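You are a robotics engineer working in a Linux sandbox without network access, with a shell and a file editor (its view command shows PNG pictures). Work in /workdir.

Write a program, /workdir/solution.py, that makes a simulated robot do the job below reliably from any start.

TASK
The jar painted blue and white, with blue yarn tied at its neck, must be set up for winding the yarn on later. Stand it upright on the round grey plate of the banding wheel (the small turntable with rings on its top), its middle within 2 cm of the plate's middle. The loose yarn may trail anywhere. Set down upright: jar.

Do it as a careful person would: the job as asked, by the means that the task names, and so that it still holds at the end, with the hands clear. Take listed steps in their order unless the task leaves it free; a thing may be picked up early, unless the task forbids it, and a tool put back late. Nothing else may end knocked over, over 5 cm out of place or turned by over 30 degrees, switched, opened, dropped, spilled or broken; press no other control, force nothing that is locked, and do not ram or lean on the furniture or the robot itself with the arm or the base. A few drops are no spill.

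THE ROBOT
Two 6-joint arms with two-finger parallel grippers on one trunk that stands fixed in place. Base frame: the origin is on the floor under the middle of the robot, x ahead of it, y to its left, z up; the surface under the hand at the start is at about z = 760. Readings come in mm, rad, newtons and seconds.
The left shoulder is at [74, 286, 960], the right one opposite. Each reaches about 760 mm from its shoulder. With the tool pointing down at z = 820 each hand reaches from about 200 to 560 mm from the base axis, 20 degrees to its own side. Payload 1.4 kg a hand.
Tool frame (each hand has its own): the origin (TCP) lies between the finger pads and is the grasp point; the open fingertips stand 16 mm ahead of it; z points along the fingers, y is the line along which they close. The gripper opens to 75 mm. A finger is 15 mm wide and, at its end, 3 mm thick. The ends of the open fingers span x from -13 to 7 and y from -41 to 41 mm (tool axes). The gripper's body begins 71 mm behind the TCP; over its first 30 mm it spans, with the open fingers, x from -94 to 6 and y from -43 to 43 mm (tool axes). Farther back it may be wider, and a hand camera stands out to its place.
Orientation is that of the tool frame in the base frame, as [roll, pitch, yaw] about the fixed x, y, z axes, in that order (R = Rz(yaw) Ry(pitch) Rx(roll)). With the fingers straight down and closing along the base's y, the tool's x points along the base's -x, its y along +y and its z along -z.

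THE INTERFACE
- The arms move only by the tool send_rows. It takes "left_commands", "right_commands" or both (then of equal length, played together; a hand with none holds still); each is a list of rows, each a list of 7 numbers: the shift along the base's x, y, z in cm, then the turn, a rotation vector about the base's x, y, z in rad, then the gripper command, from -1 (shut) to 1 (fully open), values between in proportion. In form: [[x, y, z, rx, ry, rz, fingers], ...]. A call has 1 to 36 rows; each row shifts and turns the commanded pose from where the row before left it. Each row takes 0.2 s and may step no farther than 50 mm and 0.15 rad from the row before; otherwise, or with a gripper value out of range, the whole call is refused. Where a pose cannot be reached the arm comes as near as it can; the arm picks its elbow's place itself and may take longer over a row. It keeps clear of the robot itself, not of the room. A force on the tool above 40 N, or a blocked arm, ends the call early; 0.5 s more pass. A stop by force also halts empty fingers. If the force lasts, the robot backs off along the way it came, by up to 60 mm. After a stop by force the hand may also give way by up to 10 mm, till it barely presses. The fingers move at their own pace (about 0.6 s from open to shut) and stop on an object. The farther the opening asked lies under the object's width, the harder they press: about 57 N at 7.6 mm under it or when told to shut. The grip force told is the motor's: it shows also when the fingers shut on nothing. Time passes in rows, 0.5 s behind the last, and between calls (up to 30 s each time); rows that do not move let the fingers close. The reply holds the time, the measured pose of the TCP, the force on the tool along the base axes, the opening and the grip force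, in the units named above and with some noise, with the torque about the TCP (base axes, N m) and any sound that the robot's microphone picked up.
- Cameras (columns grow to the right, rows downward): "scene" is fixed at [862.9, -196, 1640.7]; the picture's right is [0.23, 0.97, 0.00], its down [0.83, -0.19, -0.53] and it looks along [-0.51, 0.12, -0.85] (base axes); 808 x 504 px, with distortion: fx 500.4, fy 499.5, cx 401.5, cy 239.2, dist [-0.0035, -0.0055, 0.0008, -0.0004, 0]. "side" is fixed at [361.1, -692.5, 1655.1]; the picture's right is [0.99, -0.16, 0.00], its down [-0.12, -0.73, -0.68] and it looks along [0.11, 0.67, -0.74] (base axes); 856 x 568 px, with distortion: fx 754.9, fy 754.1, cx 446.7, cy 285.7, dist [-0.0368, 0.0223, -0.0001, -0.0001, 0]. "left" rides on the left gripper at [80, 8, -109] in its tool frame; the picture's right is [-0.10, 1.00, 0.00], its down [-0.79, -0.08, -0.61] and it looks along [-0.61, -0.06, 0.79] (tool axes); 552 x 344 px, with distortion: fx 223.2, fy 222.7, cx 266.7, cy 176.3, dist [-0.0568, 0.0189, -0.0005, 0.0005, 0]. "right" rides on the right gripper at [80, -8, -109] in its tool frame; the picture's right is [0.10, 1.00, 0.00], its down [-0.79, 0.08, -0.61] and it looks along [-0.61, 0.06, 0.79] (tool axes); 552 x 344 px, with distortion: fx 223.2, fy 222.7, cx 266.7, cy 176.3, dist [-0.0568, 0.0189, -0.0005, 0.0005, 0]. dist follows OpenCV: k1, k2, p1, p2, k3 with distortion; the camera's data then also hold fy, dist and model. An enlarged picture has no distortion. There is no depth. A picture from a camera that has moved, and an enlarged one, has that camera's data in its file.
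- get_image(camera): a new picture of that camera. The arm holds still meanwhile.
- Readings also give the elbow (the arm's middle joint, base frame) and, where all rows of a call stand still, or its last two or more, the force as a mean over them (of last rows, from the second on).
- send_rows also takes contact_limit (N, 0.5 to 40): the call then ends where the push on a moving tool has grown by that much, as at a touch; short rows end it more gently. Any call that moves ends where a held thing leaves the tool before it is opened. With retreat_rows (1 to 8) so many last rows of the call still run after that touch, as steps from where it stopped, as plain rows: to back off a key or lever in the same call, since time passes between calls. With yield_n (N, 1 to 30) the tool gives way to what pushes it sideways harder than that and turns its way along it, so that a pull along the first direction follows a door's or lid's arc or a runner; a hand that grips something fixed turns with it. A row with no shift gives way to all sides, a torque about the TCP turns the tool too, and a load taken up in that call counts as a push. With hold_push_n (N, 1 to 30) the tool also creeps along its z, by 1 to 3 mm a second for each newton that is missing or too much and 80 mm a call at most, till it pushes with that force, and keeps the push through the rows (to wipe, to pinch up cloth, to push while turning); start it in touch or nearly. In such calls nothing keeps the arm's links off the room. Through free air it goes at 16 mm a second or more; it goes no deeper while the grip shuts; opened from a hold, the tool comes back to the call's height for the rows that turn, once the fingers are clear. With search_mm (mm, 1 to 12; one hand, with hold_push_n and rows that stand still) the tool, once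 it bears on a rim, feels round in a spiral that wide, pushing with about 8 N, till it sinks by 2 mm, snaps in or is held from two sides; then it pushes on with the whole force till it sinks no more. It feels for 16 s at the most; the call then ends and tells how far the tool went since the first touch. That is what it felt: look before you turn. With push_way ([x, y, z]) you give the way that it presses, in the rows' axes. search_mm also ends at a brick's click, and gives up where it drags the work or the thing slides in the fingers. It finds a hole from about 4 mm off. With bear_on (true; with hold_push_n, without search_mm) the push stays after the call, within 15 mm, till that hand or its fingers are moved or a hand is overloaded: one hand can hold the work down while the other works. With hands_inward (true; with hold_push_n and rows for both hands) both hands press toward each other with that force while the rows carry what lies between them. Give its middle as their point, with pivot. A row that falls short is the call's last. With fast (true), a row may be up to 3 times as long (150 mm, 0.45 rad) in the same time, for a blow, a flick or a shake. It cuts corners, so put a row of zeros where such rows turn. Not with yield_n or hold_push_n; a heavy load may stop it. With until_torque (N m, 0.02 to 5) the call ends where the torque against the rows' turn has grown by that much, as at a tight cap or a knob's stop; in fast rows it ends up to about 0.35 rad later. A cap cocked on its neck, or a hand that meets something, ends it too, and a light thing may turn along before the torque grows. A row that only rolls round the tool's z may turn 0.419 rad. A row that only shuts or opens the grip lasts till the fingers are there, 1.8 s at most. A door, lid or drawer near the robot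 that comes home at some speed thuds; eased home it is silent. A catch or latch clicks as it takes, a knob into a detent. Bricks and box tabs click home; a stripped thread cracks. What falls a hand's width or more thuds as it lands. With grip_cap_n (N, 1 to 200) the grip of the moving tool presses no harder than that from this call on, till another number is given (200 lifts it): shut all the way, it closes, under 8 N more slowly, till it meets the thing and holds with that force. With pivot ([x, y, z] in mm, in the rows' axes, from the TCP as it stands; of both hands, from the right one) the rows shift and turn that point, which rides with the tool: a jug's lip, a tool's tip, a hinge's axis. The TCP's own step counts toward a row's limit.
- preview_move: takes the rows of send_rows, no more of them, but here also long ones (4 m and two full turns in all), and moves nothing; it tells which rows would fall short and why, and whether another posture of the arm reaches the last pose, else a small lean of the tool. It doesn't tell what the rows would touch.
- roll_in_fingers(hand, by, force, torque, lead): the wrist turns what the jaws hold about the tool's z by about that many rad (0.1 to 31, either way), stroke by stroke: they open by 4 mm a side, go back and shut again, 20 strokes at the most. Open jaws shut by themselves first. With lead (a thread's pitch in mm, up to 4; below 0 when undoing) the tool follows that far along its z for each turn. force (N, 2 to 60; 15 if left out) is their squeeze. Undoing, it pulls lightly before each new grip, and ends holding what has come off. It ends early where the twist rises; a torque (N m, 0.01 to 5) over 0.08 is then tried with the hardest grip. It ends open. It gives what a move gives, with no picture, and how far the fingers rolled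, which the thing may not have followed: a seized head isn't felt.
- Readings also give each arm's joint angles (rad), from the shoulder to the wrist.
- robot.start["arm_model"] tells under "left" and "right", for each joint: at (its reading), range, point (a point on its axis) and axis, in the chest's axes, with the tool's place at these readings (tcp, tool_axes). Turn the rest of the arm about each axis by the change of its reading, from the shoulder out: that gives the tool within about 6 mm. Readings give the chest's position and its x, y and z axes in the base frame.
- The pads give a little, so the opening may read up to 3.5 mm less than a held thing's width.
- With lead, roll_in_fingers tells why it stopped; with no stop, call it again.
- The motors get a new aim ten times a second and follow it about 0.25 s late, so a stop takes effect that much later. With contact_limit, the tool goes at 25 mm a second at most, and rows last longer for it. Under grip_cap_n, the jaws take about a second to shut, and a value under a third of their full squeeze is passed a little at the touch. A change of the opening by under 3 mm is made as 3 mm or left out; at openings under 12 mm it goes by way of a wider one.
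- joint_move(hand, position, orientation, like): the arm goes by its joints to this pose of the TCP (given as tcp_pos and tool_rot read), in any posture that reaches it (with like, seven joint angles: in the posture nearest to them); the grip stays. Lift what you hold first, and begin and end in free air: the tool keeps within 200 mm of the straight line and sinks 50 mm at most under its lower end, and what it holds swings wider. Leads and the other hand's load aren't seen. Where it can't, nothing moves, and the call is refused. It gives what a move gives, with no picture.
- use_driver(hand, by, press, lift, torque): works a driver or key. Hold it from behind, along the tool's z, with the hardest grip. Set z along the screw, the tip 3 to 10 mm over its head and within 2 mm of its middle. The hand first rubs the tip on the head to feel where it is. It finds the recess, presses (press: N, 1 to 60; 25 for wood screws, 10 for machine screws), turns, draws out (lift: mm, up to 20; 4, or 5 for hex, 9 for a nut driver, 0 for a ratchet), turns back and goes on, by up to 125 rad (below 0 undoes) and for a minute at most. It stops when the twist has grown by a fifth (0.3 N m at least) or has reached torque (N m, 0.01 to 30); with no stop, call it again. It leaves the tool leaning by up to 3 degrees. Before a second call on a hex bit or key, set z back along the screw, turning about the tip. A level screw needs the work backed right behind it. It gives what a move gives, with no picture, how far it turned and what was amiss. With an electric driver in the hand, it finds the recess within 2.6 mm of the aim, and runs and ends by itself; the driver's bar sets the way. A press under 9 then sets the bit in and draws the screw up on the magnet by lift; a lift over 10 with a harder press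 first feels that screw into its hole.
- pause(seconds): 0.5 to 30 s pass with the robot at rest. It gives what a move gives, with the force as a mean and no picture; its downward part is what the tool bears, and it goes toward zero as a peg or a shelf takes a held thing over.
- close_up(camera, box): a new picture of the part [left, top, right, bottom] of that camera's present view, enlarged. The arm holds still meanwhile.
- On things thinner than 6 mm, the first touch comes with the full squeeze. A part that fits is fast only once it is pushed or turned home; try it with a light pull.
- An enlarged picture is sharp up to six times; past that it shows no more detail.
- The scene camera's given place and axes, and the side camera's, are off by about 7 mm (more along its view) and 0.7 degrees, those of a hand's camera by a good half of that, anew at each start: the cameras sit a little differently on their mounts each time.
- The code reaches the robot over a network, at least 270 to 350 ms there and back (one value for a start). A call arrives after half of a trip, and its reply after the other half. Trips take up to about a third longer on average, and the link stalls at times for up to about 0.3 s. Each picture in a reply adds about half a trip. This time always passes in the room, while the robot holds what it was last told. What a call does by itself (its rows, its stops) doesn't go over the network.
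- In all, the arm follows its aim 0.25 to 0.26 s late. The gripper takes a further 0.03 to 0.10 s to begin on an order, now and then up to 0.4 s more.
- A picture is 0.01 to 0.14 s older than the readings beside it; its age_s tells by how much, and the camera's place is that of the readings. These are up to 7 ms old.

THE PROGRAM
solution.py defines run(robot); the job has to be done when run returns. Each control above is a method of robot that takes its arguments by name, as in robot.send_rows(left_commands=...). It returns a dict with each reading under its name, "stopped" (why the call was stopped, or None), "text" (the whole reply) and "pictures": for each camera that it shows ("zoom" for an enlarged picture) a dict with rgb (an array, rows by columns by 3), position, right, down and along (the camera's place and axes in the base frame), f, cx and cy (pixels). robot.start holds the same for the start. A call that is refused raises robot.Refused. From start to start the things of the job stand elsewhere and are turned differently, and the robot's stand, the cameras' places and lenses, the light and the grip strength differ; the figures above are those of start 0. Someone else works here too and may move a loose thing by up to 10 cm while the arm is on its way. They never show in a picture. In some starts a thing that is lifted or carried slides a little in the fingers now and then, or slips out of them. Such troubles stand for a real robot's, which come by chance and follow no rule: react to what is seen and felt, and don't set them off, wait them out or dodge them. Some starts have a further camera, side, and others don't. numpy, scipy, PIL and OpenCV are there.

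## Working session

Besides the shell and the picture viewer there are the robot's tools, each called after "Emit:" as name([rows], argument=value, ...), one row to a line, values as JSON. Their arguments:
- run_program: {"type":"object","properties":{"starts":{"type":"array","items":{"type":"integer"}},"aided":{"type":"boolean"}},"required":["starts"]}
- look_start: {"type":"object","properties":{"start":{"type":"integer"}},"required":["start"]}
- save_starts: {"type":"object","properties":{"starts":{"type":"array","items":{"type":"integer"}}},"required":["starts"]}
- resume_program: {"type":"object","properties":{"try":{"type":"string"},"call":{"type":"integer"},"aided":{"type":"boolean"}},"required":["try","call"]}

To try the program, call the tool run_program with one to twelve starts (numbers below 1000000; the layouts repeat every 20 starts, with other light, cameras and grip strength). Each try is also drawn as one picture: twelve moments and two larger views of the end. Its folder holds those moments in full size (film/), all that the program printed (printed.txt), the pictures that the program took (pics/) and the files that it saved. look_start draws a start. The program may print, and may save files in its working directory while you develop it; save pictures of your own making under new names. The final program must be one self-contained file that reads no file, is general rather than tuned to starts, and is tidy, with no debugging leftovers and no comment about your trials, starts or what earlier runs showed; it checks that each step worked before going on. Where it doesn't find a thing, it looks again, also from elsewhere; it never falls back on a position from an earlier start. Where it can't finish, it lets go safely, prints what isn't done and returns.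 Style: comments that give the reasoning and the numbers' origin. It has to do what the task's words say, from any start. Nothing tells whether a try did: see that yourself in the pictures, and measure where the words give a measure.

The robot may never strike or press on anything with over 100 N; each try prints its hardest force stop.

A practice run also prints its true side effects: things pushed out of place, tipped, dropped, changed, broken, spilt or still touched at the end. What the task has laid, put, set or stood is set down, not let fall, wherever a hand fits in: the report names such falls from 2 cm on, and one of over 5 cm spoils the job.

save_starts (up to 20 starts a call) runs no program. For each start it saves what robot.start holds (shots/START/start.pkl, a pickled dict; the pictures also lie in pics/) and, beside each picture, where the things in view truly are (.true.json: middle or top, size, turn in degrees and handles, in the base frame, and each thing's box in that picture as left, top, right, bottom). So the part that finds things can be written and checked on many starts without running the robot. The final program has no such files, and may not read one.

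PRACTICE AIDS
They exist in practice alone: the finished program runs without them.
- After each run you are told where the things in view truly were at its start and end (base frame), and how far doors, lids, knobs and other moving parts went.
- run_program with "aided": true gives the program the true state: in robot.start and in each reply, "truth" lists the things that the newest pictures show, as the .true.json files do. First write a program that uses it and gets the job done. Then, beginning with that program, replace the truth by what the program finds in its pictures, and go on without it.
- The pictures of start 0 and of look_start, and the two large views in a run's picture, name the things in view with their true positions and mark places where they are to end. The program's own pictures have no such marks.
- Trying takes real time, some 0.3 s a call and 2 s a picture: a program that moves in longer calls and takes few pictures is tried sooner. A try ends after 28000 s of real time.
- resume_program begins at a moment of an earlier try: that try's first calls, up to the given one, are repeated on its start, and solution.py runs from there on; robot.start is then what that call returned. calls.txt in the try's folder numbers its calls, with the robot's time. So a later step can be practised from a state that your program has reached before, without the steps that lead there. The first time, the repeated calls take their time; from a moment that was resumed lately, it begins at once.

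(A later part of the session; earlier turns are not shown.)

Emit:
run_program(starts=[0,1], aided=true)

```text
start 0: the program ran to its end; ended at 79 s after 56 calls; force stops 0; side effects: none; picture: runs/008_start0/film.png
truly, at the start (base frame, mm): leaf-patterned jar middle [714.0, -220.0, 827.0], turned -69.0 degrees; banding wheel top [410.0, 14.0, 820.0], turned -135.0 degrees; glue gun switch middle [220.0, -685.0, 854.0], slid to 0.0 (shut 0.0, open 13.0); pearl flower middle [230.0, -484.0, 762.0], turned -101.0 degrees; pearl flower middle [217.0, -497.0, 762.0], turned -84.0 degrees; pearl flower middle [244.0, -498.0, 762.0], turned -16.0 degrees; pearl flower middle [231.0, -511.0, 762.0], turned 1.0 degrees; pearl flower middle [243.0, -472.0, 762.0], turned -118.0 degrees; pearl flower middle [204.0, -510.0, 762.0], turned -67.0 degrees; pearl flower middle [257.0, -486.0, 762.0], turned -33.0 degrees; pearl flower middle [219.0, -524.0, 762.0], turned 18.0 degrees; pearl flower middle [245.0, -525.0, 762.0], turned 86.0 degrees; backing card middle [244.0, -498.0, 760.0], turned -135.0 degrees; pearl flower middle [233.0, -538.0, 762.0], turned 103.0 degrees; banding wheel head middle [410.0, 14.0, 814.0], turned to -0.0 degrees (shut 0.0, open 360.0); pearl flower middle [255.0, -459.0, 762.0], turned -135.0 degrees
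truly, at the end (base frame, mm): leaf-patterned jar middle [715.0, -223.0, 827.0], turned -68.0 degrees; banding wheel top [410.0, 14.0, 820.0], turned -135.0 degrees; length of yarn middle [568.0, -151.0, 767.0]; cloth daisy middle [935.0, -345.0, 781.0], turned -137.0 degrees; white tea light button middle [824.0, -447.0, 779.0], slid to -0.0 (shut 0.0, open 2.0); electric tea light middle [831.0, -456.0, 778.0], turned -143.0 degrees; cloth daisy middle [978.0, -373.0, 781.0], turned -133.0 degrees; blue paint pot lid middle [990.0, -78.0, 818.0], turned -125.0 degrees; electric tea light middle [764.0, -522.0, 778.0], turned -119.0 degrees; blue paint pot middle [990.0, -78.0, 790.0], turned -125.0 degrees; electric tea light middle [819.0, -510.0, 778.0], turned -131.0 degrees; white paint pot lid middle [1047.0, -148.0, 818.0], turned -143.0 degrees; white paint pot middle [1047.0, -148.0, 790.0], turned -143.0 degrees; lid middle [902.0, -534.0, 849.0], turned -135.0 degrees; green paint pot lid middle [994.0, -456.0, 818.0], turned -119.0 degrees; wooden bead middle [740.0, -596.0, 922.0], turned -135.0 degrees
truly, parts that move: glue gun switch slides from 0 (shut) to 13 (open) mm: 0 at the start, 0 to 0 on the way, 0 at the end; banding wheel head turns from 0 (shut) to 360 (open) degrees: -0 at the start, -0 to -0 on the way, -0 at the end; yellow tea light button slides from 0 (shut) to 2 (open) mm: -0 at the start, -0 to -0 on the way, -0 at the end; pink tea light button slides from 0 (shut) to 2 (open) mm: -0 at the start, -0 to -0 on the way, -0 at the end; white tea light button slides from 0 (shut) to 2 (open) mm: -0 at the start, -0 to -0 on the way, -0 at the end
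 -220.0, 827.0] 0 [760.0, 895.0] -69.0 [[410.0, 14.0, 820.0]] []
   hand look [ 712.5 -212.5  759.1] neck [ 713.3 -219.1  887. ] axis [ 0.4 -3. ] sup 0.76 in tool [19.3  2.  13.5] w 75.0 t 25.5
closed 12 [-0.1 -0.  10.4] corner z 891.9085424511084 62.3 56.8
      truth [714.0, -223.0, 828.0] 0 [760.0, 895.0] -69.0 [[410.0, 14.0, 820.0]] []
   hand look [ 712.6 -214.   759. ] neck [ 713.6 -220.6  886.8] axis [ 0.5 -3. ] sup 0.73 in tool [15.5  0.5 11.3] w 62.3 t 32.5
closed 10 [-0.   0.2 10.3] corner z 891.8085900330839 62.3 56.6
      truth [714.0, -223.0, 828.0] 0 [760.0, 895.0] -69.0 [[410.0, 14.0, 820.0]] []
   hand look [ 712.5 -213.9  759. ] neck [ 713.5 -220.6  886.8] axis [ 0.5 -3. ] sup 0.73 in tool [15.6  0.3 11.1] w 62.3 t 37.4
closed 8 [-0.2  0.6  7.3] corner z 888.7900772348607 63.5 56.6
      truth [714.0, -222.0, 828.0] 0 [760.0, 896.0] -68.0 [[410.0, 14.0, 820.0]] []
   hand look [ 709.9 -215.5  756.7] neck [ 713.2 -220.   884.6] axis [ 1.5 -2. ] sup 0.61 in tool [14.9  0.4 10.6] w 63.5 t 46.0
closed 6 [ 0.3 -0.6  5.5] corner z 887.0280339702379 65.2 57.2
      truth [715.0, -224.0, 828.0] 0 [760.0, 895.0] -68.0 [[410.0, 14.0, 820.0]] []
   weak 0.4198895027624309 [ 710.6 -216.3  759. ]
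   hand look [ 711.3 -215.7  755.5] neck [ 718.3 -222.2  883.1] axis [ 3.1 -2.9] sup 0.45 in tool [12.1 -0.9 14. ] w 65.2 t 51.0
closed 4 [0.2 0.2 4.9] corner z 886.3892865076043 65.4 56.7
      truth [715.0, -223.0, 828.0] 0 [760.0, 895.0] -68.0 [[410.0, 14.0, 820.0]] []
   weak 0.45054945054945056 [ 710.  -213.8  759.7]
   hand look [ 713.9 -220.7  758.8] neck [ 714.  -223.3  886.8] axis [ 0.  -1.2] sup 0.60 in tool [11.1 -2.4  8. ] w 65.4 t 58.4
closed 2 [0.5 0.6 0.3] corner z 881.8375936212555 66.9 56.9
      truth [715.0, -223.0, 828.0] 0 [760.0, 895.0] -68.0 [[410.0, 14.0, 820.0]] []
   hand look [ 711.5 -214.4  757.5] neck [ 714.4 -221.5  885.2] axis [ 1.3 -3.2] sup 0.58 in tool [ 8.5 -1.   6.4] w 66.9 t 67.0
closed 0 [ 0.5 -0.2  0.5] corner z 882.0376036047822 67.1 57.0
      truth [715.0, -223.0, 828.0] 0 [760.0, 895.0] -68.0 [[410.0, 14.0, 820.0]] []
   hand look [ 712.7 -214.9  760.3] neck [ 716.  -221.9  888. ] axis [ 1.5 -3.1] sup 0.55 in tool [ 5.5 -0.7  6.3] w 67.1 t 71.8
closed -2 [ 1.1 -0.  -0.5] corner z 881.0765486377124 67.5 57.2
      truth [716.0, -223.0, 828.0] 0 [760.0, 896.0] -68.0 [[410.0, 14.0, 820.0]] []
   hand look [ 714.2 -214.4  758.8] neck [ 715.5 -222.   886.6] axis [ 0.6 -3.4] sup 0.56 in tool [ 6.5 -0.9  5.6] w 67.5 t 76.8

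start 1: the program ran to its end; ended at 119 s after 72 calls; force stops 0; side effects: jar is still touched; picture: runs/008_start1/film.png
truly, at the start (base frame, mm): leaf-patterned jar middle [763.0, -89.0, 827.0], turned 55.0 degrees; banding wheel top [516.0, 191.0, 820.0], turned -135.0 degrees; glue gun switch middle [326.0, -508.0, 854.0], slid to 0.0 (shut 0.0, open 13.0); hot-melt rod in the glue gun middle [355.0, -558.0, 856.0], slid to 0.0 (shut 0.0, open 46.0); glue gun middle [323.0, -504.0, 808.0], turned 120.0 degrees; glue gun trigger middle [328.0, -511.0, 793.0], turned to -0.0 degrees (shut 0.0, open 22.0); wooden star middle [214.0, -379.0, 762.0], turned -110.0 degrees; pearl flower middle [339.0, -361.0, 762.0], turned 103.0 degrees; wooden heart middle [176.0, -410.0, 762.0], turned -85.0 degrees; wooden heart middle [247.0, -339.0, 762.0], turned -135.0 degrees; pearl flower middle [325.0, -347.0, 762.0], turned 18.0 degrees; pearl flower middle [310.0, -333.0, 762.0], turned -67.0 degrees; pearl flower middle [351.0, -349.0, 762.0], turned 86.0 degrees; glitter foam strip middle [390.0, -418.0, 761.0], turned -132.0 degrees; pearl flower middle [337.0, -334.0, 762.0], turned 1.0 degrees; pearl flower middle [323.0, -320.0, 762.0], turned -84.0 degrees
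truly, at the end (base frame, mm): leaf-patterned jar middle [761.0, -134.0, 828.0], turned 12.0 degrees; banding wheel top [516.0, 191.0, 820.0], turned -135.0 degrees; length of yarn middle [623.0, -34.0, 769.0]; white tea light button middle [930.0, -270.0, 779.0], slid to -0.0 (shut 0.0, open 2.0); electric tea light middle [937.0, -279.0, 778.0], turned -143.0 degrees; cloth daisy middle [1041.0, -168.0, 781.0], turned -137.0 degrees; yellow tea light button middle [860.0, -340.0, 779.0], slid to -0.0 (shut 0.0, open 2.0); electric tea light middle [871.0, -346.0, 778.0], turned -119.0 degrees; pink tea light button middle [916.0, -326.0, 779.0], slid to -0.0 (shut 0.0, open 2.0); electric tea light middle [925.0, -334.0, 778.0], turned -131.0 degrees; wooden bead middle [846.0, -419.0, 922.0], turned -135.0 degrees; cloth daisy middle [1084.0, -196.0, 781.0], turned -133.0 degrees; wooden bead middle [830.0, -436.0, 922.0], turned -135.0 degrees; blue ribbon reel middle [846.0, -436.0, 850.0], turned -45.0 degrees; wooden bead middle [813.0, -453.0, 922.0], turned -135.0 degrees; banding wheel head middle [516.0, 191.0, 814.0], turned to -0.0 degrees (shut 0.0, open 360.0)
truly, parts that move: glue gun switch slides from 0 (shut) to 13 (open) mm: 0 at the start, 0 to 0 on the way, 0 at the end; hot-melt rod in the glue gun slides from 0 (shut) to 46 (open) mm: 0 at the start, 0 to 0 on the way, 0 at the end; glue gun trigger turns from 0 (shut) to 22 (open) degrees: -0 at the start, -0 to -0 on the way, -0 at the end; yellow tea light button slides from 0 (shut) to 2 (open) mm: -0 at the start, -0 to -0 on the way, -0 at the end; white tea light button slides from 0 (shut) to 2 (open) mm: -0 at the start, -0 to -0 on the way, -0 at the end; pink tea light button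 slides from 0 (shut) to 2 (open) mm: -0 at the start, -0 to -0 on the way, -0 at the end; banding wheel head turns from 0 (shut) to 360 (open) degrees: -0 at the start, -0 to -0 on the way, -0 at the end
0, 191.0, 820.0]] []
   weak 0.39106145251396646 [773.9 -84.2 785. ]
   hand look [776.2 -79.6 797. ] neck [766.6 -81.1 924.6] axis [-4.3 -0.6] sup 0.67 in tool [-2.4 -0.3 11.7] w 75.0 t 29.1
closed 12 [-3.2 -0.4 13.9] corner z 910.8512198641681 66.0 53.4
      truth [762.0, -87.0, 828.0] 0 [760.0, 895.0] 55.0 [[516.0, 191.0, 820.0]] []
   hand look [773.7 -81.6 773.6] neck [766.  -80.7 901.4] axis [-3.4  0.4] sup 0.75 in tool [14.4  0.1 20.3] w 66.0 t 36.3
closed 10 [-2.8 -2.2 10.3] corner z 907.2029430210266 62.7 54.3
      truth [763.0, -88.0, 828.0] 0 [760.0, 895.0] 55.0 [[516.0, 191.0, 820.0]] []
   weak 0.39779005524861877 [771.7 -82.9 771.5]
   hand look [764.6 -83.7 774.7] neck [760.  -81.7 902.6] axis [-2.1  0.9] sup 0.77 in tool [12.4  2.9 13. ] w 62.7 t 44.5
closed 8 [-4.1 -1.2  3. ] corner z 899.7002624294335 65.2 53.8
      truth [763.0, -89.0, 828.0] 1 [760.0, 896.0] 55.0 [[516.0, 191.0, 820.0]] []
   hand look [763.5 -88.3 779. ] neck [760.8 -84.3 907. ] axis [-1.2  1.8] sup 0.55 in tool [ 1.2 -1.2  9.2] w 65.2 t 53.3
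closed 6 [-2.8 -0.8  3.9] corner z 900.694718963092 0.0 38.3
      truth [758.0, -77.0, 827.0] 0 [760.0, 895.0] 56.0 [[516.0, 191.0, 820.0]] []
   hand look [765.8 -71.2 779.7] neck [758.8 -68.7 907.5] axis [-3.1  1.1] sup 0.59 in tool [ 1.1 14.3 10.5] w 0.0 t 62.6
closed 4 [-3.4 -0.6  0.7] corner z 897.4828630104732 0.0 41.0
      truth [755.0, -85.0, 827.0] 0 [760.0, 895.0] 61.0 [[516.0, 191.0, 820.0]] [-0.0]
   hand look [763.1 -81.8 779.4] neck [755.4 -81.2 907.2] axis [-3.4  0.3] sup 0.57 in tool [1.2 2.9 3.4] w 0.0 t 75.9
closed 2 [-4.4 -3.5 -0.9] corner z 895.7411175571457 0.0 38.8
      truth [761.0, -86.0, 829.0] 1 [760.0, 897.0] 62.0 [[516.0, 191.0, 820.0]] []
   hand look [762.  -87.7 776.6] neck [759.3 -82.2 904.5] axis [-1.2  2.5] sup 0.57 in tool [-0.2  3.4  8.6] w 0.0 t 90.8
closed 0 [-1.4  0.5  9.3] corner z 906.3508186729557 2.9 54.1
      truth [770.0, -115.0, 828.0] 1 [760.0, 896.0] 20.0 [[516.0, 191.0, 820.0]] []
   weak 0.24166666666666667 [774.1 -94.1 778. ]
   hand look [774.1 -94.1 778. ] neck [765.4 -91.3 905.7] axis [-3.9  1.2] sup 0.24 in tool [  8.6 -10.2  11.4] w 2.9 t 106.0
closed -2 [-6.2  2.4 -3.1] corner z 893.4750588485846 8.4 53.9
      truth [759.0, -123.0, 834.0] 10 [758.0, 909.0] 11.0 [[516.0, 191.0, 820.0]] [-0.0]
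   weak 0.13333333333333333 [770.2 -89.8 778.8]
   hand look [ 772.2 -121.4  782.3] neck [ 774.8 -112.8  910. ] axis [1.2 3.9] sup 0.33 in tool [-10.8 -36.4  10.2] w 8.4 t 115.8
```

```bash
cd /workdir; ls; ls dev runs; cat dev/p1.py
```

```text
dev
pics
runs
shots
solution.py
start0
dev:
base.py
col.py
crops.py
fitprof.py
jm.py
kin.py
m1.png
m2.png
mont.py
ov.py
p1.py
p2.py
p3.py
p3x.py
pk.py
prof.pkl
showlog.py
summ.py
t1.py
t2.py
tips.py
tips2.py
util.py

runs:
002_start3
003_start8
004_start0
005_start1
005_start12
005_start3
006_start0
007_start0
008_start0
008_start1
"""Stand the blue and white jar on the middle of the banding wheel.

The jar's body (81 mm) is wider than the gripper opens, so it is carried by its glass neck, with
the hand leaning forward.  Jar, plate and fingers are found by fitting their known outlines to the
pictures.  Neither the cameras' places nor the arm's readings are exact, so all that has to be
exact is measured within one picture: the neck against the fingers in the hand's camera, and the
jar's foot against the plate's rings.  Lengths are in mm, angles in rad.
"""
from dataclasses import dataclass

import cv2
import numpy as np
from scipy.ndimage import map_coordinates, uniform_filter1d
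from scipy.optimize import least_squares
from scipy.spatial.transform import Rotation
from scipy.special import expit

UP = np.array([0.0, 0.0, 1.0])
DEG = np.pi / 180
TABLE_Z = 760.0                       # given with the robot

# The jar, measured by fitting outlines to enlarged pictures.  Its cross-section is the rounded
# square |x|^n + |y|^n = a^n, with a and n changing over the height above its foot.
JAR_HEIGHTS = [0, 2, 5, 12, 48, 68, 76, 84, 92, 100, 108, 113, 117, 119.5, 121]
JAR_HALF_WIDTHS = [31, 34, 37, 39.8, 40.3, 39.8, 37.6, 34.7, 32.7, 32.7, 34.5, 35.7, 35.7, 34, 30]
JAR_POWER_HEIGHTS, JAR_POWERS = [60, 90, 118], [3.2, 3.2, 2.3]
PAINT_LINE = 60.0                     # blue below, white above
SHOULDER = 121.0                      # the paint ends here, and the clear neck begins
MOUTH_RADIUS = 26.5                   # of the dark hole in the white shoulder
JAR_TOP = 135.0
NECK_WIDTH = 61.0

# The wheel's plate, measured likewise.
PLATE_HEIGHT = 60.0
PLATE_RADIUS = 84.0
RING_RADII = (25.0, 45.0, 65.0)

# An open finger's outline in the tool frame, as the hand's camera sees it: the far edge of the
# pad as (z, x) and the edge of its back as (z, y).
PAD_EDGE = np.array([[-26, -33.3], [-16, -27], [-8, -22], [0, -16.9], [6, -11.5], [12, -6.1]])
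BACK_EDGE = np.array([[-30, 52.3], [-20, 47.9], [-10, 44.3], [0, 42.6], [10, 40.8], [15, 39.6]])
FINGERTIP = np.array([4.8, 39.0, 16.0])
FULL_OPENING = 75.0


# ---------------------------------------------------------------- geometry and pictures

def unit(v):
    return v / np.linalg.norm(v, axis=-1, keepdims=True)


def turn(vector):
    return Rotation.from_rotvec(vector).as_matrix()


def level(angle):
    """Horizontal unit vectors at these headings."""
    return np.stack([np.cos(angle), np.sin(angle), np.zeros_like(angle)], -1)


def heading(v):
    return np.arctan2(v[..., 1], v[..., 0])


def flat_distance(a, b):
    return float(np.linalg.norm((a - b)[:2]))


def grid(*axes):
    return np.stack(np.meshgrid(*axes, indexing="ij"), -1).reshape(-1, len(axes))


@dataclass
class Pose:
    """A thing's place (the jar's foot, the plate's top) and axes, with the share of its outline
    that the picture confirmed."""
    at: np.ndarray
    axes: np.ndarray
    support: float = 0.0

    def point(self, height):
        return self.at + height * self.axes[:, 2]

    @property
    def tilt(self):
        return float(np.arccos(np.clip(self.axes[2, 2], -1, 1)))


class View:
    """A picture that can be asked for its colour at points in space."""

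    def __init__(self, picture, shift=0.0):
        self.picture = picture
        self.eye = np.asarray(picture["position"]) + shift
        self.axes = np.array([picture[k] for k in ("right", "down", "along")]).T
        self.rgb = cv2.GaussianBlur(picture["rgb"].astype(np.float32), (0, 0), 0.8)  # the grain

    def project(self, points):
        p = self.picture
        local = (points - self.eye) @ self.axes
        depth = np.maximum(local[..., 2], 1.0)
        x, y = local[..., 0] / depth, local[..., 1] / depth
        k1, k2, p1, p2, k3 = p.get("dist", np.zeros(5))
        r2 = np.minimum(x * x + y * y, 2.5)      # beyond the corners the polynomial folds back
        radial = 1 + r2 * (k1 + r2 * (k2 + r2 * k3))
        u = x * radial + 2 * p1 * x * y + p2 * (r2 + 2 * x * x)
        v = y * radial + 2 * p2 * x * y + p1 * (r2 + 2 * y * y)
        return np.stack([p["cx"] + p["f"] * u, p["cy"] + p.get("fy", p["f"]) * v], -1)

    def colour(self, points):
        """Red, green and blue at the points; NaN outside the picture."""
        where = np.moveaxis(self.project(points), -1, 0)[::-1]
        return np.stack([map_coordinates(self.rgb[..., c], where, order=1, cval=np.nan)
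                         for c in range(3)], -1)

    def pixel_size(self, point):
        return abs((point - self.eye) @ self.axes[:, 2]) / self.picture["f"]


def tones(rgb):
    """Log ratios, which shade and exposure hardly change: blue over green, green over red, and
    log brightness.  The first two are about (0.1, 0.15) on the white paint, (0.15, 0.7) on the
    blue paint, (-0.5, 0.2) on the cloth and (0, 0) on the plate; casts shift them by 0.07."""
    r, g, b = np.moveaxis(np.log(rgb + 8.0), -1, 0)
    return b - g, g - r, (r + g + b) / 3


def contrast(a, b):
    """How clearly two colours differ, from 0 to 1."""
    return 1 - np.exp(-np.linalg.norm(a - b, axis=-1) / (0.1 * (a + b).mean(-1) + 10))


def mean_seen(values, least=0.3):
    """Mean over the last axis of what lies in the picture; 0 where too little does."""
    seen = np.isfinite(values)
    return np.nansum(values, -1) / np.maximum(seen.sum(-1), 1) * (seen.mean(-1) >= least)


def peaks(places, scores, count, apart):
    """The best places that lie well apart."""
    found = []
    while len(found) < count and len(scores) and scores.max() > 0:
        found.append(places[scores.argmax()])
        scores = np.where(np.linalg.norm(places - found[-1], axis=1) < apart, 0, scores)
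    return found


def fit_outline(view, model, start, prior, spread, reaches):
    """Move a model from `start` till its edges lie on the picture's.

    Each edge point is searched across its edge, within a reach that shrinks from round to round.
    What the picture cannot tell is held near the pose `prior`; `spread` is how far (level, in
    height, in tilt, in turn) the thing may be expected from that.
    """
    at, axes = start.at.copy(), start.axes.copy()
    stiffness = 1 / np.repeat(spread, [2, 1, 2, 1]) ** 2
    support = 0.0
    for reach in reaches:
        points, tangents, outward, kinds = model.edges((view.eye - at) @ axes)
        arms = points @ axes.T
        across = unit(np.cross(tangents @ axes.T, at + arms - view.eye))
        across *= np.sign(np.sum(across * (outward @ axes.T), 1))[:, None]
        step = max(0.25, view.pixel_size(at) / 2, reach / 20)
        half = int(np.ceil(reach / step))
        band = max(3, round(model.band / step)) | 1
        offsets = step * np.arange(-half - 2 * band, half + 2 * band + 1)
        line = view.colour((at + arms)[:, None] + across[:, None] * offsets[:, None])
        seen = np.isfinite(line).all((1, 2))
        if seen.sum() < 0.25 * len(seen):
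            return Pose(at, axes)
        line, arms, across, kinds = line[seen], arms[seen], across[seen], kinds[seen]
        smooth = uniform_filter1d(line, band, axis=1)

        def beside(colours, by):
            return colours[:, 2 * band + by:2 * band + by + 2 * half + 1]

        match = model.match(kinds, beside(smooth, -band), beside(line, -2), beside(line, 0),
                            beside(line, 2), beside(smooth, band))
        found = offsets[2 * band + match.argmax(1)]
        strong = (match.max(1) > 0.25) & (abs(found) < half * step)
        slopes = np.hstack([across, np.cross(arms, across)])
        drift = np.r_[at - prior.at, Rotation.from_matrix(axes @ prior.axes.T).as_rotvec()]
        noise = max(reach / 4, view.pixel_size(at) / 2)
        change = np.zeros(6)
        for scale in (4, 2, 1, 1, 1):
            # Yarn and leaves give false edges: a point counts less the farther it is off.
            # Neighbours share their errors, so about five points count as one measurement.
            miss = found - slopes @ change
            weight = strong / (1 + (miss / (scale * noise)) ** 2) ** 2 / (5 * noise ** 2)
            change = np.linalg.solve((slopes.T * weight) @ slopes + np.diag(stiffness),
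                                     (slopes.T * weight) @ found - stiffness * drift)
        at, axes = at + change[:3], turn(change[3:]) @ axes
        close = abs(found - slopes @ change) < max(0.8, view.pixel_size(at))
        support = (strong & close).sum() / max(len(found), 0.5 * len(seen))
    return Pose(at, axes, float(support))


# ---------------------------------------------------------------- the jar

class Jar:
    OUTLINE, PAINT, MOUTH = range(3)
    band = 1.5                        # the colours on both sides of an edge are means over this

    @staticmethod
    def radius(height, angle):
        n = np.interp(height, JAR_POWER_HEIGHTS, JAR_POWERS)
        return (np.interp(height, JAR_HEIGHTS, JAR_HALF_WIDTHS)
                / (abs(np.cos(angle)) ** n + abs(np.sin(angle)) ** n) ** (1 / n))

    def surface(self, height, angle):
        return self.radius(height, angle)[..., None] * level(angle) + height[..., None] * UP

    def __init__(self):
        heights = np.r_[0, 1, 2, 3.5, np.arange(5, 117, 2.5), 117, 118.5, 120, SHOULDER]
        height, angle = np.meshgrid(heights, np.linspace(0, 2 * np.pi, 97), indexing="ij")
        self.mesh = self.surface(height, angle)
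        self.normals = unit(np.cross(np.gradient(self.mesh, axis=1),
                                     np.gradient(self.mesh, axis=0)))
        self.normals[0], self.normals[-1] = -UP, UP

    def hidden(self, points, eye, along):
        """Whether the sight line through each point meets the jar at these distances."""
        p = points[:, None] + unit(eye - points)[:, None] * along[:, None]
        within = np.hypot(p[..., 0], p[..., 1]) < self.radius(p[..., 2], heading(p)) - 0.5
        return (within & (p[..., 2] > 0.5) & (p[..., 2] < SHOULDER - 0.5)).any(1)

    def edges(self, eye):
        """Points, tangents, outward directions and kinds of the edges that show from `eye`."""
        facing = np.sum((eye - self.mesh) * self.normals, -1)
        both = np.concatenate([self.mesh, self.normals], -1)
        grazed = []
        for a, b in ((np.s_[:, :-1], np.s_[:, 1:]), (np.s_[:-1], np.s_[1:])):
            flips = facing[a] * facing[b] < 0
            share = (facing[a][flips] / (facing[a][flips] - facing[b][flips]))[:, None]
            grazed.append((1 - share) * both[a][flips] + share * both[b][flips])
        rim, normals = np.hsplit(np.concatenate(grazed), 2)
        # Through the neck and its yarn the shoulder's far edge doesn't show clearly.
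        keep = ~self.hidden(rim, eye, np.arange(-130, 131, 6.0))
        keep &= (rim[:, 2] < SHOULDER - 4) | (eye[2] < SHOULDER)
        rim, normals = rim[keep], normals[keep]

        angle = np.linspace(0, 2 * np.pi, 96, endpoint=False)
        paint = self.surface(np.full_like(angle, PAINT_LINE), angle)
        along_paint = np.roll(paint, -1, 0) - np.roll(paint, 1, 0)
        shown = np.sum(unit(np.cross(along_paint, UP)) * unit(eye - paint), 1) > 0.12
        paint, along_paint = paint[shown], along_paint[shown]

        # The mouth shows as a dark ellipse only from above.
        radial = level(angle[::2] if unit(eye - SHOULDER * UP)[2] > 0.15 else angle[:0])
        mouth = MOUTH_RADIUS * radial + (SHOULDER - 0.5) * UP
        return (np.concatenate([rim, paint, mouth]),
                np.concatenate([np.cross(normals, eye - rim), along_paint, np.cross(UP, radial)]),
                np.concatenate([normals, np.tile(UP, (len(paint), 1)), radial]),
                np.repeat([self.OUTLINE, self.PAINT, self.MOUTH],
                          [len(rim), len(paint), len(mouth)]))

    def match(self, kinds, inside, just_in, _, just_out, outside):
        """How well each place on the search lines looks like its kind of edge.  The broad colours
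        choose the edge, the sharp change between them places it."""
        blue_in, teal_in, light_in = tones(inside)
        blue_out, teal_out, light_out = tones(outside)
        # The jar is bluer than all that lies behind it, even a grey wall.
        outline = (expit((blue_in + 0.02) / 0.03) * expit((blue_in - blue_out - 0.03) / 0.02)
                   * expit((0.1 - blue_out) / 0.03))
        paint = (expit((teal_in - teal_out - 0.15) / 0.04) * expit(blue_out / 0.03)
                 * expit((light_out - light_in) / 0.05))
        mouth = (expit((light_out - light_in - 0.1) / 0.05) * expit((blue_out + 0.03) / 0.03)
                 * expit((blue_in + 0.1) / 0.03))
        return np.choose(kinds[:, None], [outline, paint, mouth]) * contrast(just_in, just_out)

    @staticmethod
    def likeness(view, feet):
        """For a jar standing at each place: is there blue paint below, bluish white above, a
        darker mouth, and no more jar to its sides?"""
        toward = heading(view.eye - feet)[:, None]

        def sample(radius, heights, angles):
            height, angle = grid(heights, angles).T
            return tones(view.colour(feet[:, None] + radius * level(toward + angle * DEG)
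                                     + height[:, None] * UP))

        blue, teal, _ = sample(40, [15, 32, 50], [-50, -25, 0, 25, 50])
        foot = expit((teal - 0.35) / 0.06) * expit(blue / 0.04) * expit((0.42 - blue) / 0.04)
        blue, teal, light = sample(35, [72, 86, 100, 114], [-60, -30, 0, 30, 60])
        body = expit((blue - 0.01) / 0.03) * expit((0.4 - teal) / 0.08)
        blue, _, dark = sample(12, [SHOULDER], [0, 90, 180, 270])
        mouth = expit((blue + 0.05) / 0.04) * expit((mean_seen(light)[:, None] - dark) / 0.15)
        blue, teal, _ = sample(56, [15, 45, 80, 115], [-90, 90])
        beside = 1 - expit((blue - 0.03) / 0.03) * expit((teal - 0.08) / 0.04)
        return ((mean_seen(foot) + 0.15) * mean_seen(body) * (mean_seen(mouth) + 0.5)
                * (mean_seen(beside) + 0.2))

    def find(self, view, feet, spread, tries=3):
        """The best fit of a standing jar near any of these places."""
        blue, _, _ = tones(view.colour(feet + 90 * UP))
        feet = feet[blue > -0.1]
        best = Pose(np.zeros(3), np.eye(3))
        for foot in peaks(feet, self.likeness(view, feet), tries, 50):
            for yaw in np.array([0, 30, 60]) * DEG:      # the body repeats every 90 degrees
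                guess = Pose(foot, turn(yaw * UP))
                prior = Pose(np.r_[foot[:2], np.median(feet[:, 2])], guess.axes)
                fit = fit_outline(view, self, guess, prior, (*spread, 1.0), (14, 10, 7, 5, 4, 3, 3))
                best = max(best, fit, key=lambda pose: pose.support)
        return best


# ---------------------------------------------------------------- the plate

class Plate:
    RING, RIM = range(2)
    band = 1.5

    def edges(self, _):
        radial = level(np.linspace(0, 2 * np.pi, 60, endpoint=False))
        radii = np.repeat([*RING_RADII, PLATE_RADIUS], len(radial))
        radial = np.tile(radial, (len(RING_RADII) + 1, 1))
        return (radii[:, None] * radial, np.cross(UP, radial), radial,
                np.where(radii < PLATE_RADIUS, self.RING, self.RIM))

    @staticmethod
    def grey(rgb):
        """The metal mirrors the lamps, so it may be anything from mid grey to pure white."""
        blue, teal, light = tones(rgb)
        return (expit((0.17 - abs(blue)) / 0.025) * expit((0.15 - abs(teal)) / 0.025)
                * expit((light - 4.2) / 0.1))

    def match(self, kinds, inside, just_in, middle, just_out, outside):
        darker = np.minimum(inside.mean(-1), outside.mean(-1)) / (middle.mean(-1) + 1) - 1
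        ring = np.tanh(darker / 0.06) * self.grey(inside) * self.grey(outside)
        rim = self.grey(inside) * contrast(just_in, just_out) * contrast(inside, outside)
        return np.choose(kinds[:, None], [ring, rim])

    def likeness(self, view, tops):
        """For a plate at each place: is it grey within its rim, and different beyond?"""
        radial = level(np.linspace(0, 2 * np.pi, 20, endpoint=False))
        within, inner, outer = (view.colour(tops[:, None] + radius * radial)
                                for radius in (55, PLATE_RADIUS - 8, PLATE_RADIUS + 8))
        return mean_seen(self.grey(within) * self.grey(inner) * contrast(inner, outer), 0.5)

    def find(self, view, tops, spread, tries=3):
        """The best fit of the plate near any of these places."""
        cross = 55 * level(np.arange(4) * np.pi / 2)
        tops = tops[mean_seen(self.grey(view.colour(tops[:, None] + cross))) > 0.3]
        best = Pose(np.zeros(3), np.eye(3))
        for top in peaks(tops, self.likeness(view, tops), tries, 40):
            prior = Pose(np.r_[top[:2], np.median(tops[:, 2])], np.eye(3))
            fit = fit_outline(view, self, Pose(top, np.eye(3)), prior, (*spread, 1.0), (9, 7, 5, 4, 3))
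            best = max(best, fit, key=lambda pose: pose.support)
        return best


JAR, PLATE = Jar(), Plate()


# ---------------------------------------------------------------- the hand camera's mount

def mount_error(view, tcp, axes):
    """How far the hand's camera sits from its given place, in tool axes, and how clear the fit is.

    The error is some 4 mm, too much for a neck that is 14 mm high.  The open fingers are always
    in view, so their outline is shifted till it parts dark finger from lighter ground best.
    """
    def finger_edge(grow):
        z = np.linspace(-22, 11, 14)
        pad = np.c_[np.interp(z, *PAD_EDGE.T), np.full_like(z, FULL_OPENING / 2 - grow), z]
        back = np.c_[np.full_like(z, 6.0), np.interp(z, *BACK_EDGE.T) + grow, z]
        tip = FINGERTIP + grow * np.array([0.6, 0, 0.8]) + np.outer([-0.5, 0, 0.5], [0, 1, 0])
        one = np.concatenate([pad, back, tip])
        return np.concatenate([one, one * [1, -1, 1]])

    error, clarity = np.zeros(3), 0.0
    for step in (1.5, 0.6, 0.2):
        errors = error + step * grid(*[np.arange(-8, 9)] * 3)
        inner, outer = (view.colour(tcp + (finger_edge(grow) - errors[:, None]) @ axes.T)[..., 1]
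                        for grow in np.array([-1, 1]) * max(step, 0.7))
        scores = mean_seen(np.tanh(4 * (outer - inner) / (outer + inner + 10)))
        error, clarity = errors[scores.argmax()], scores.max()
    return error, float(clarity)
```

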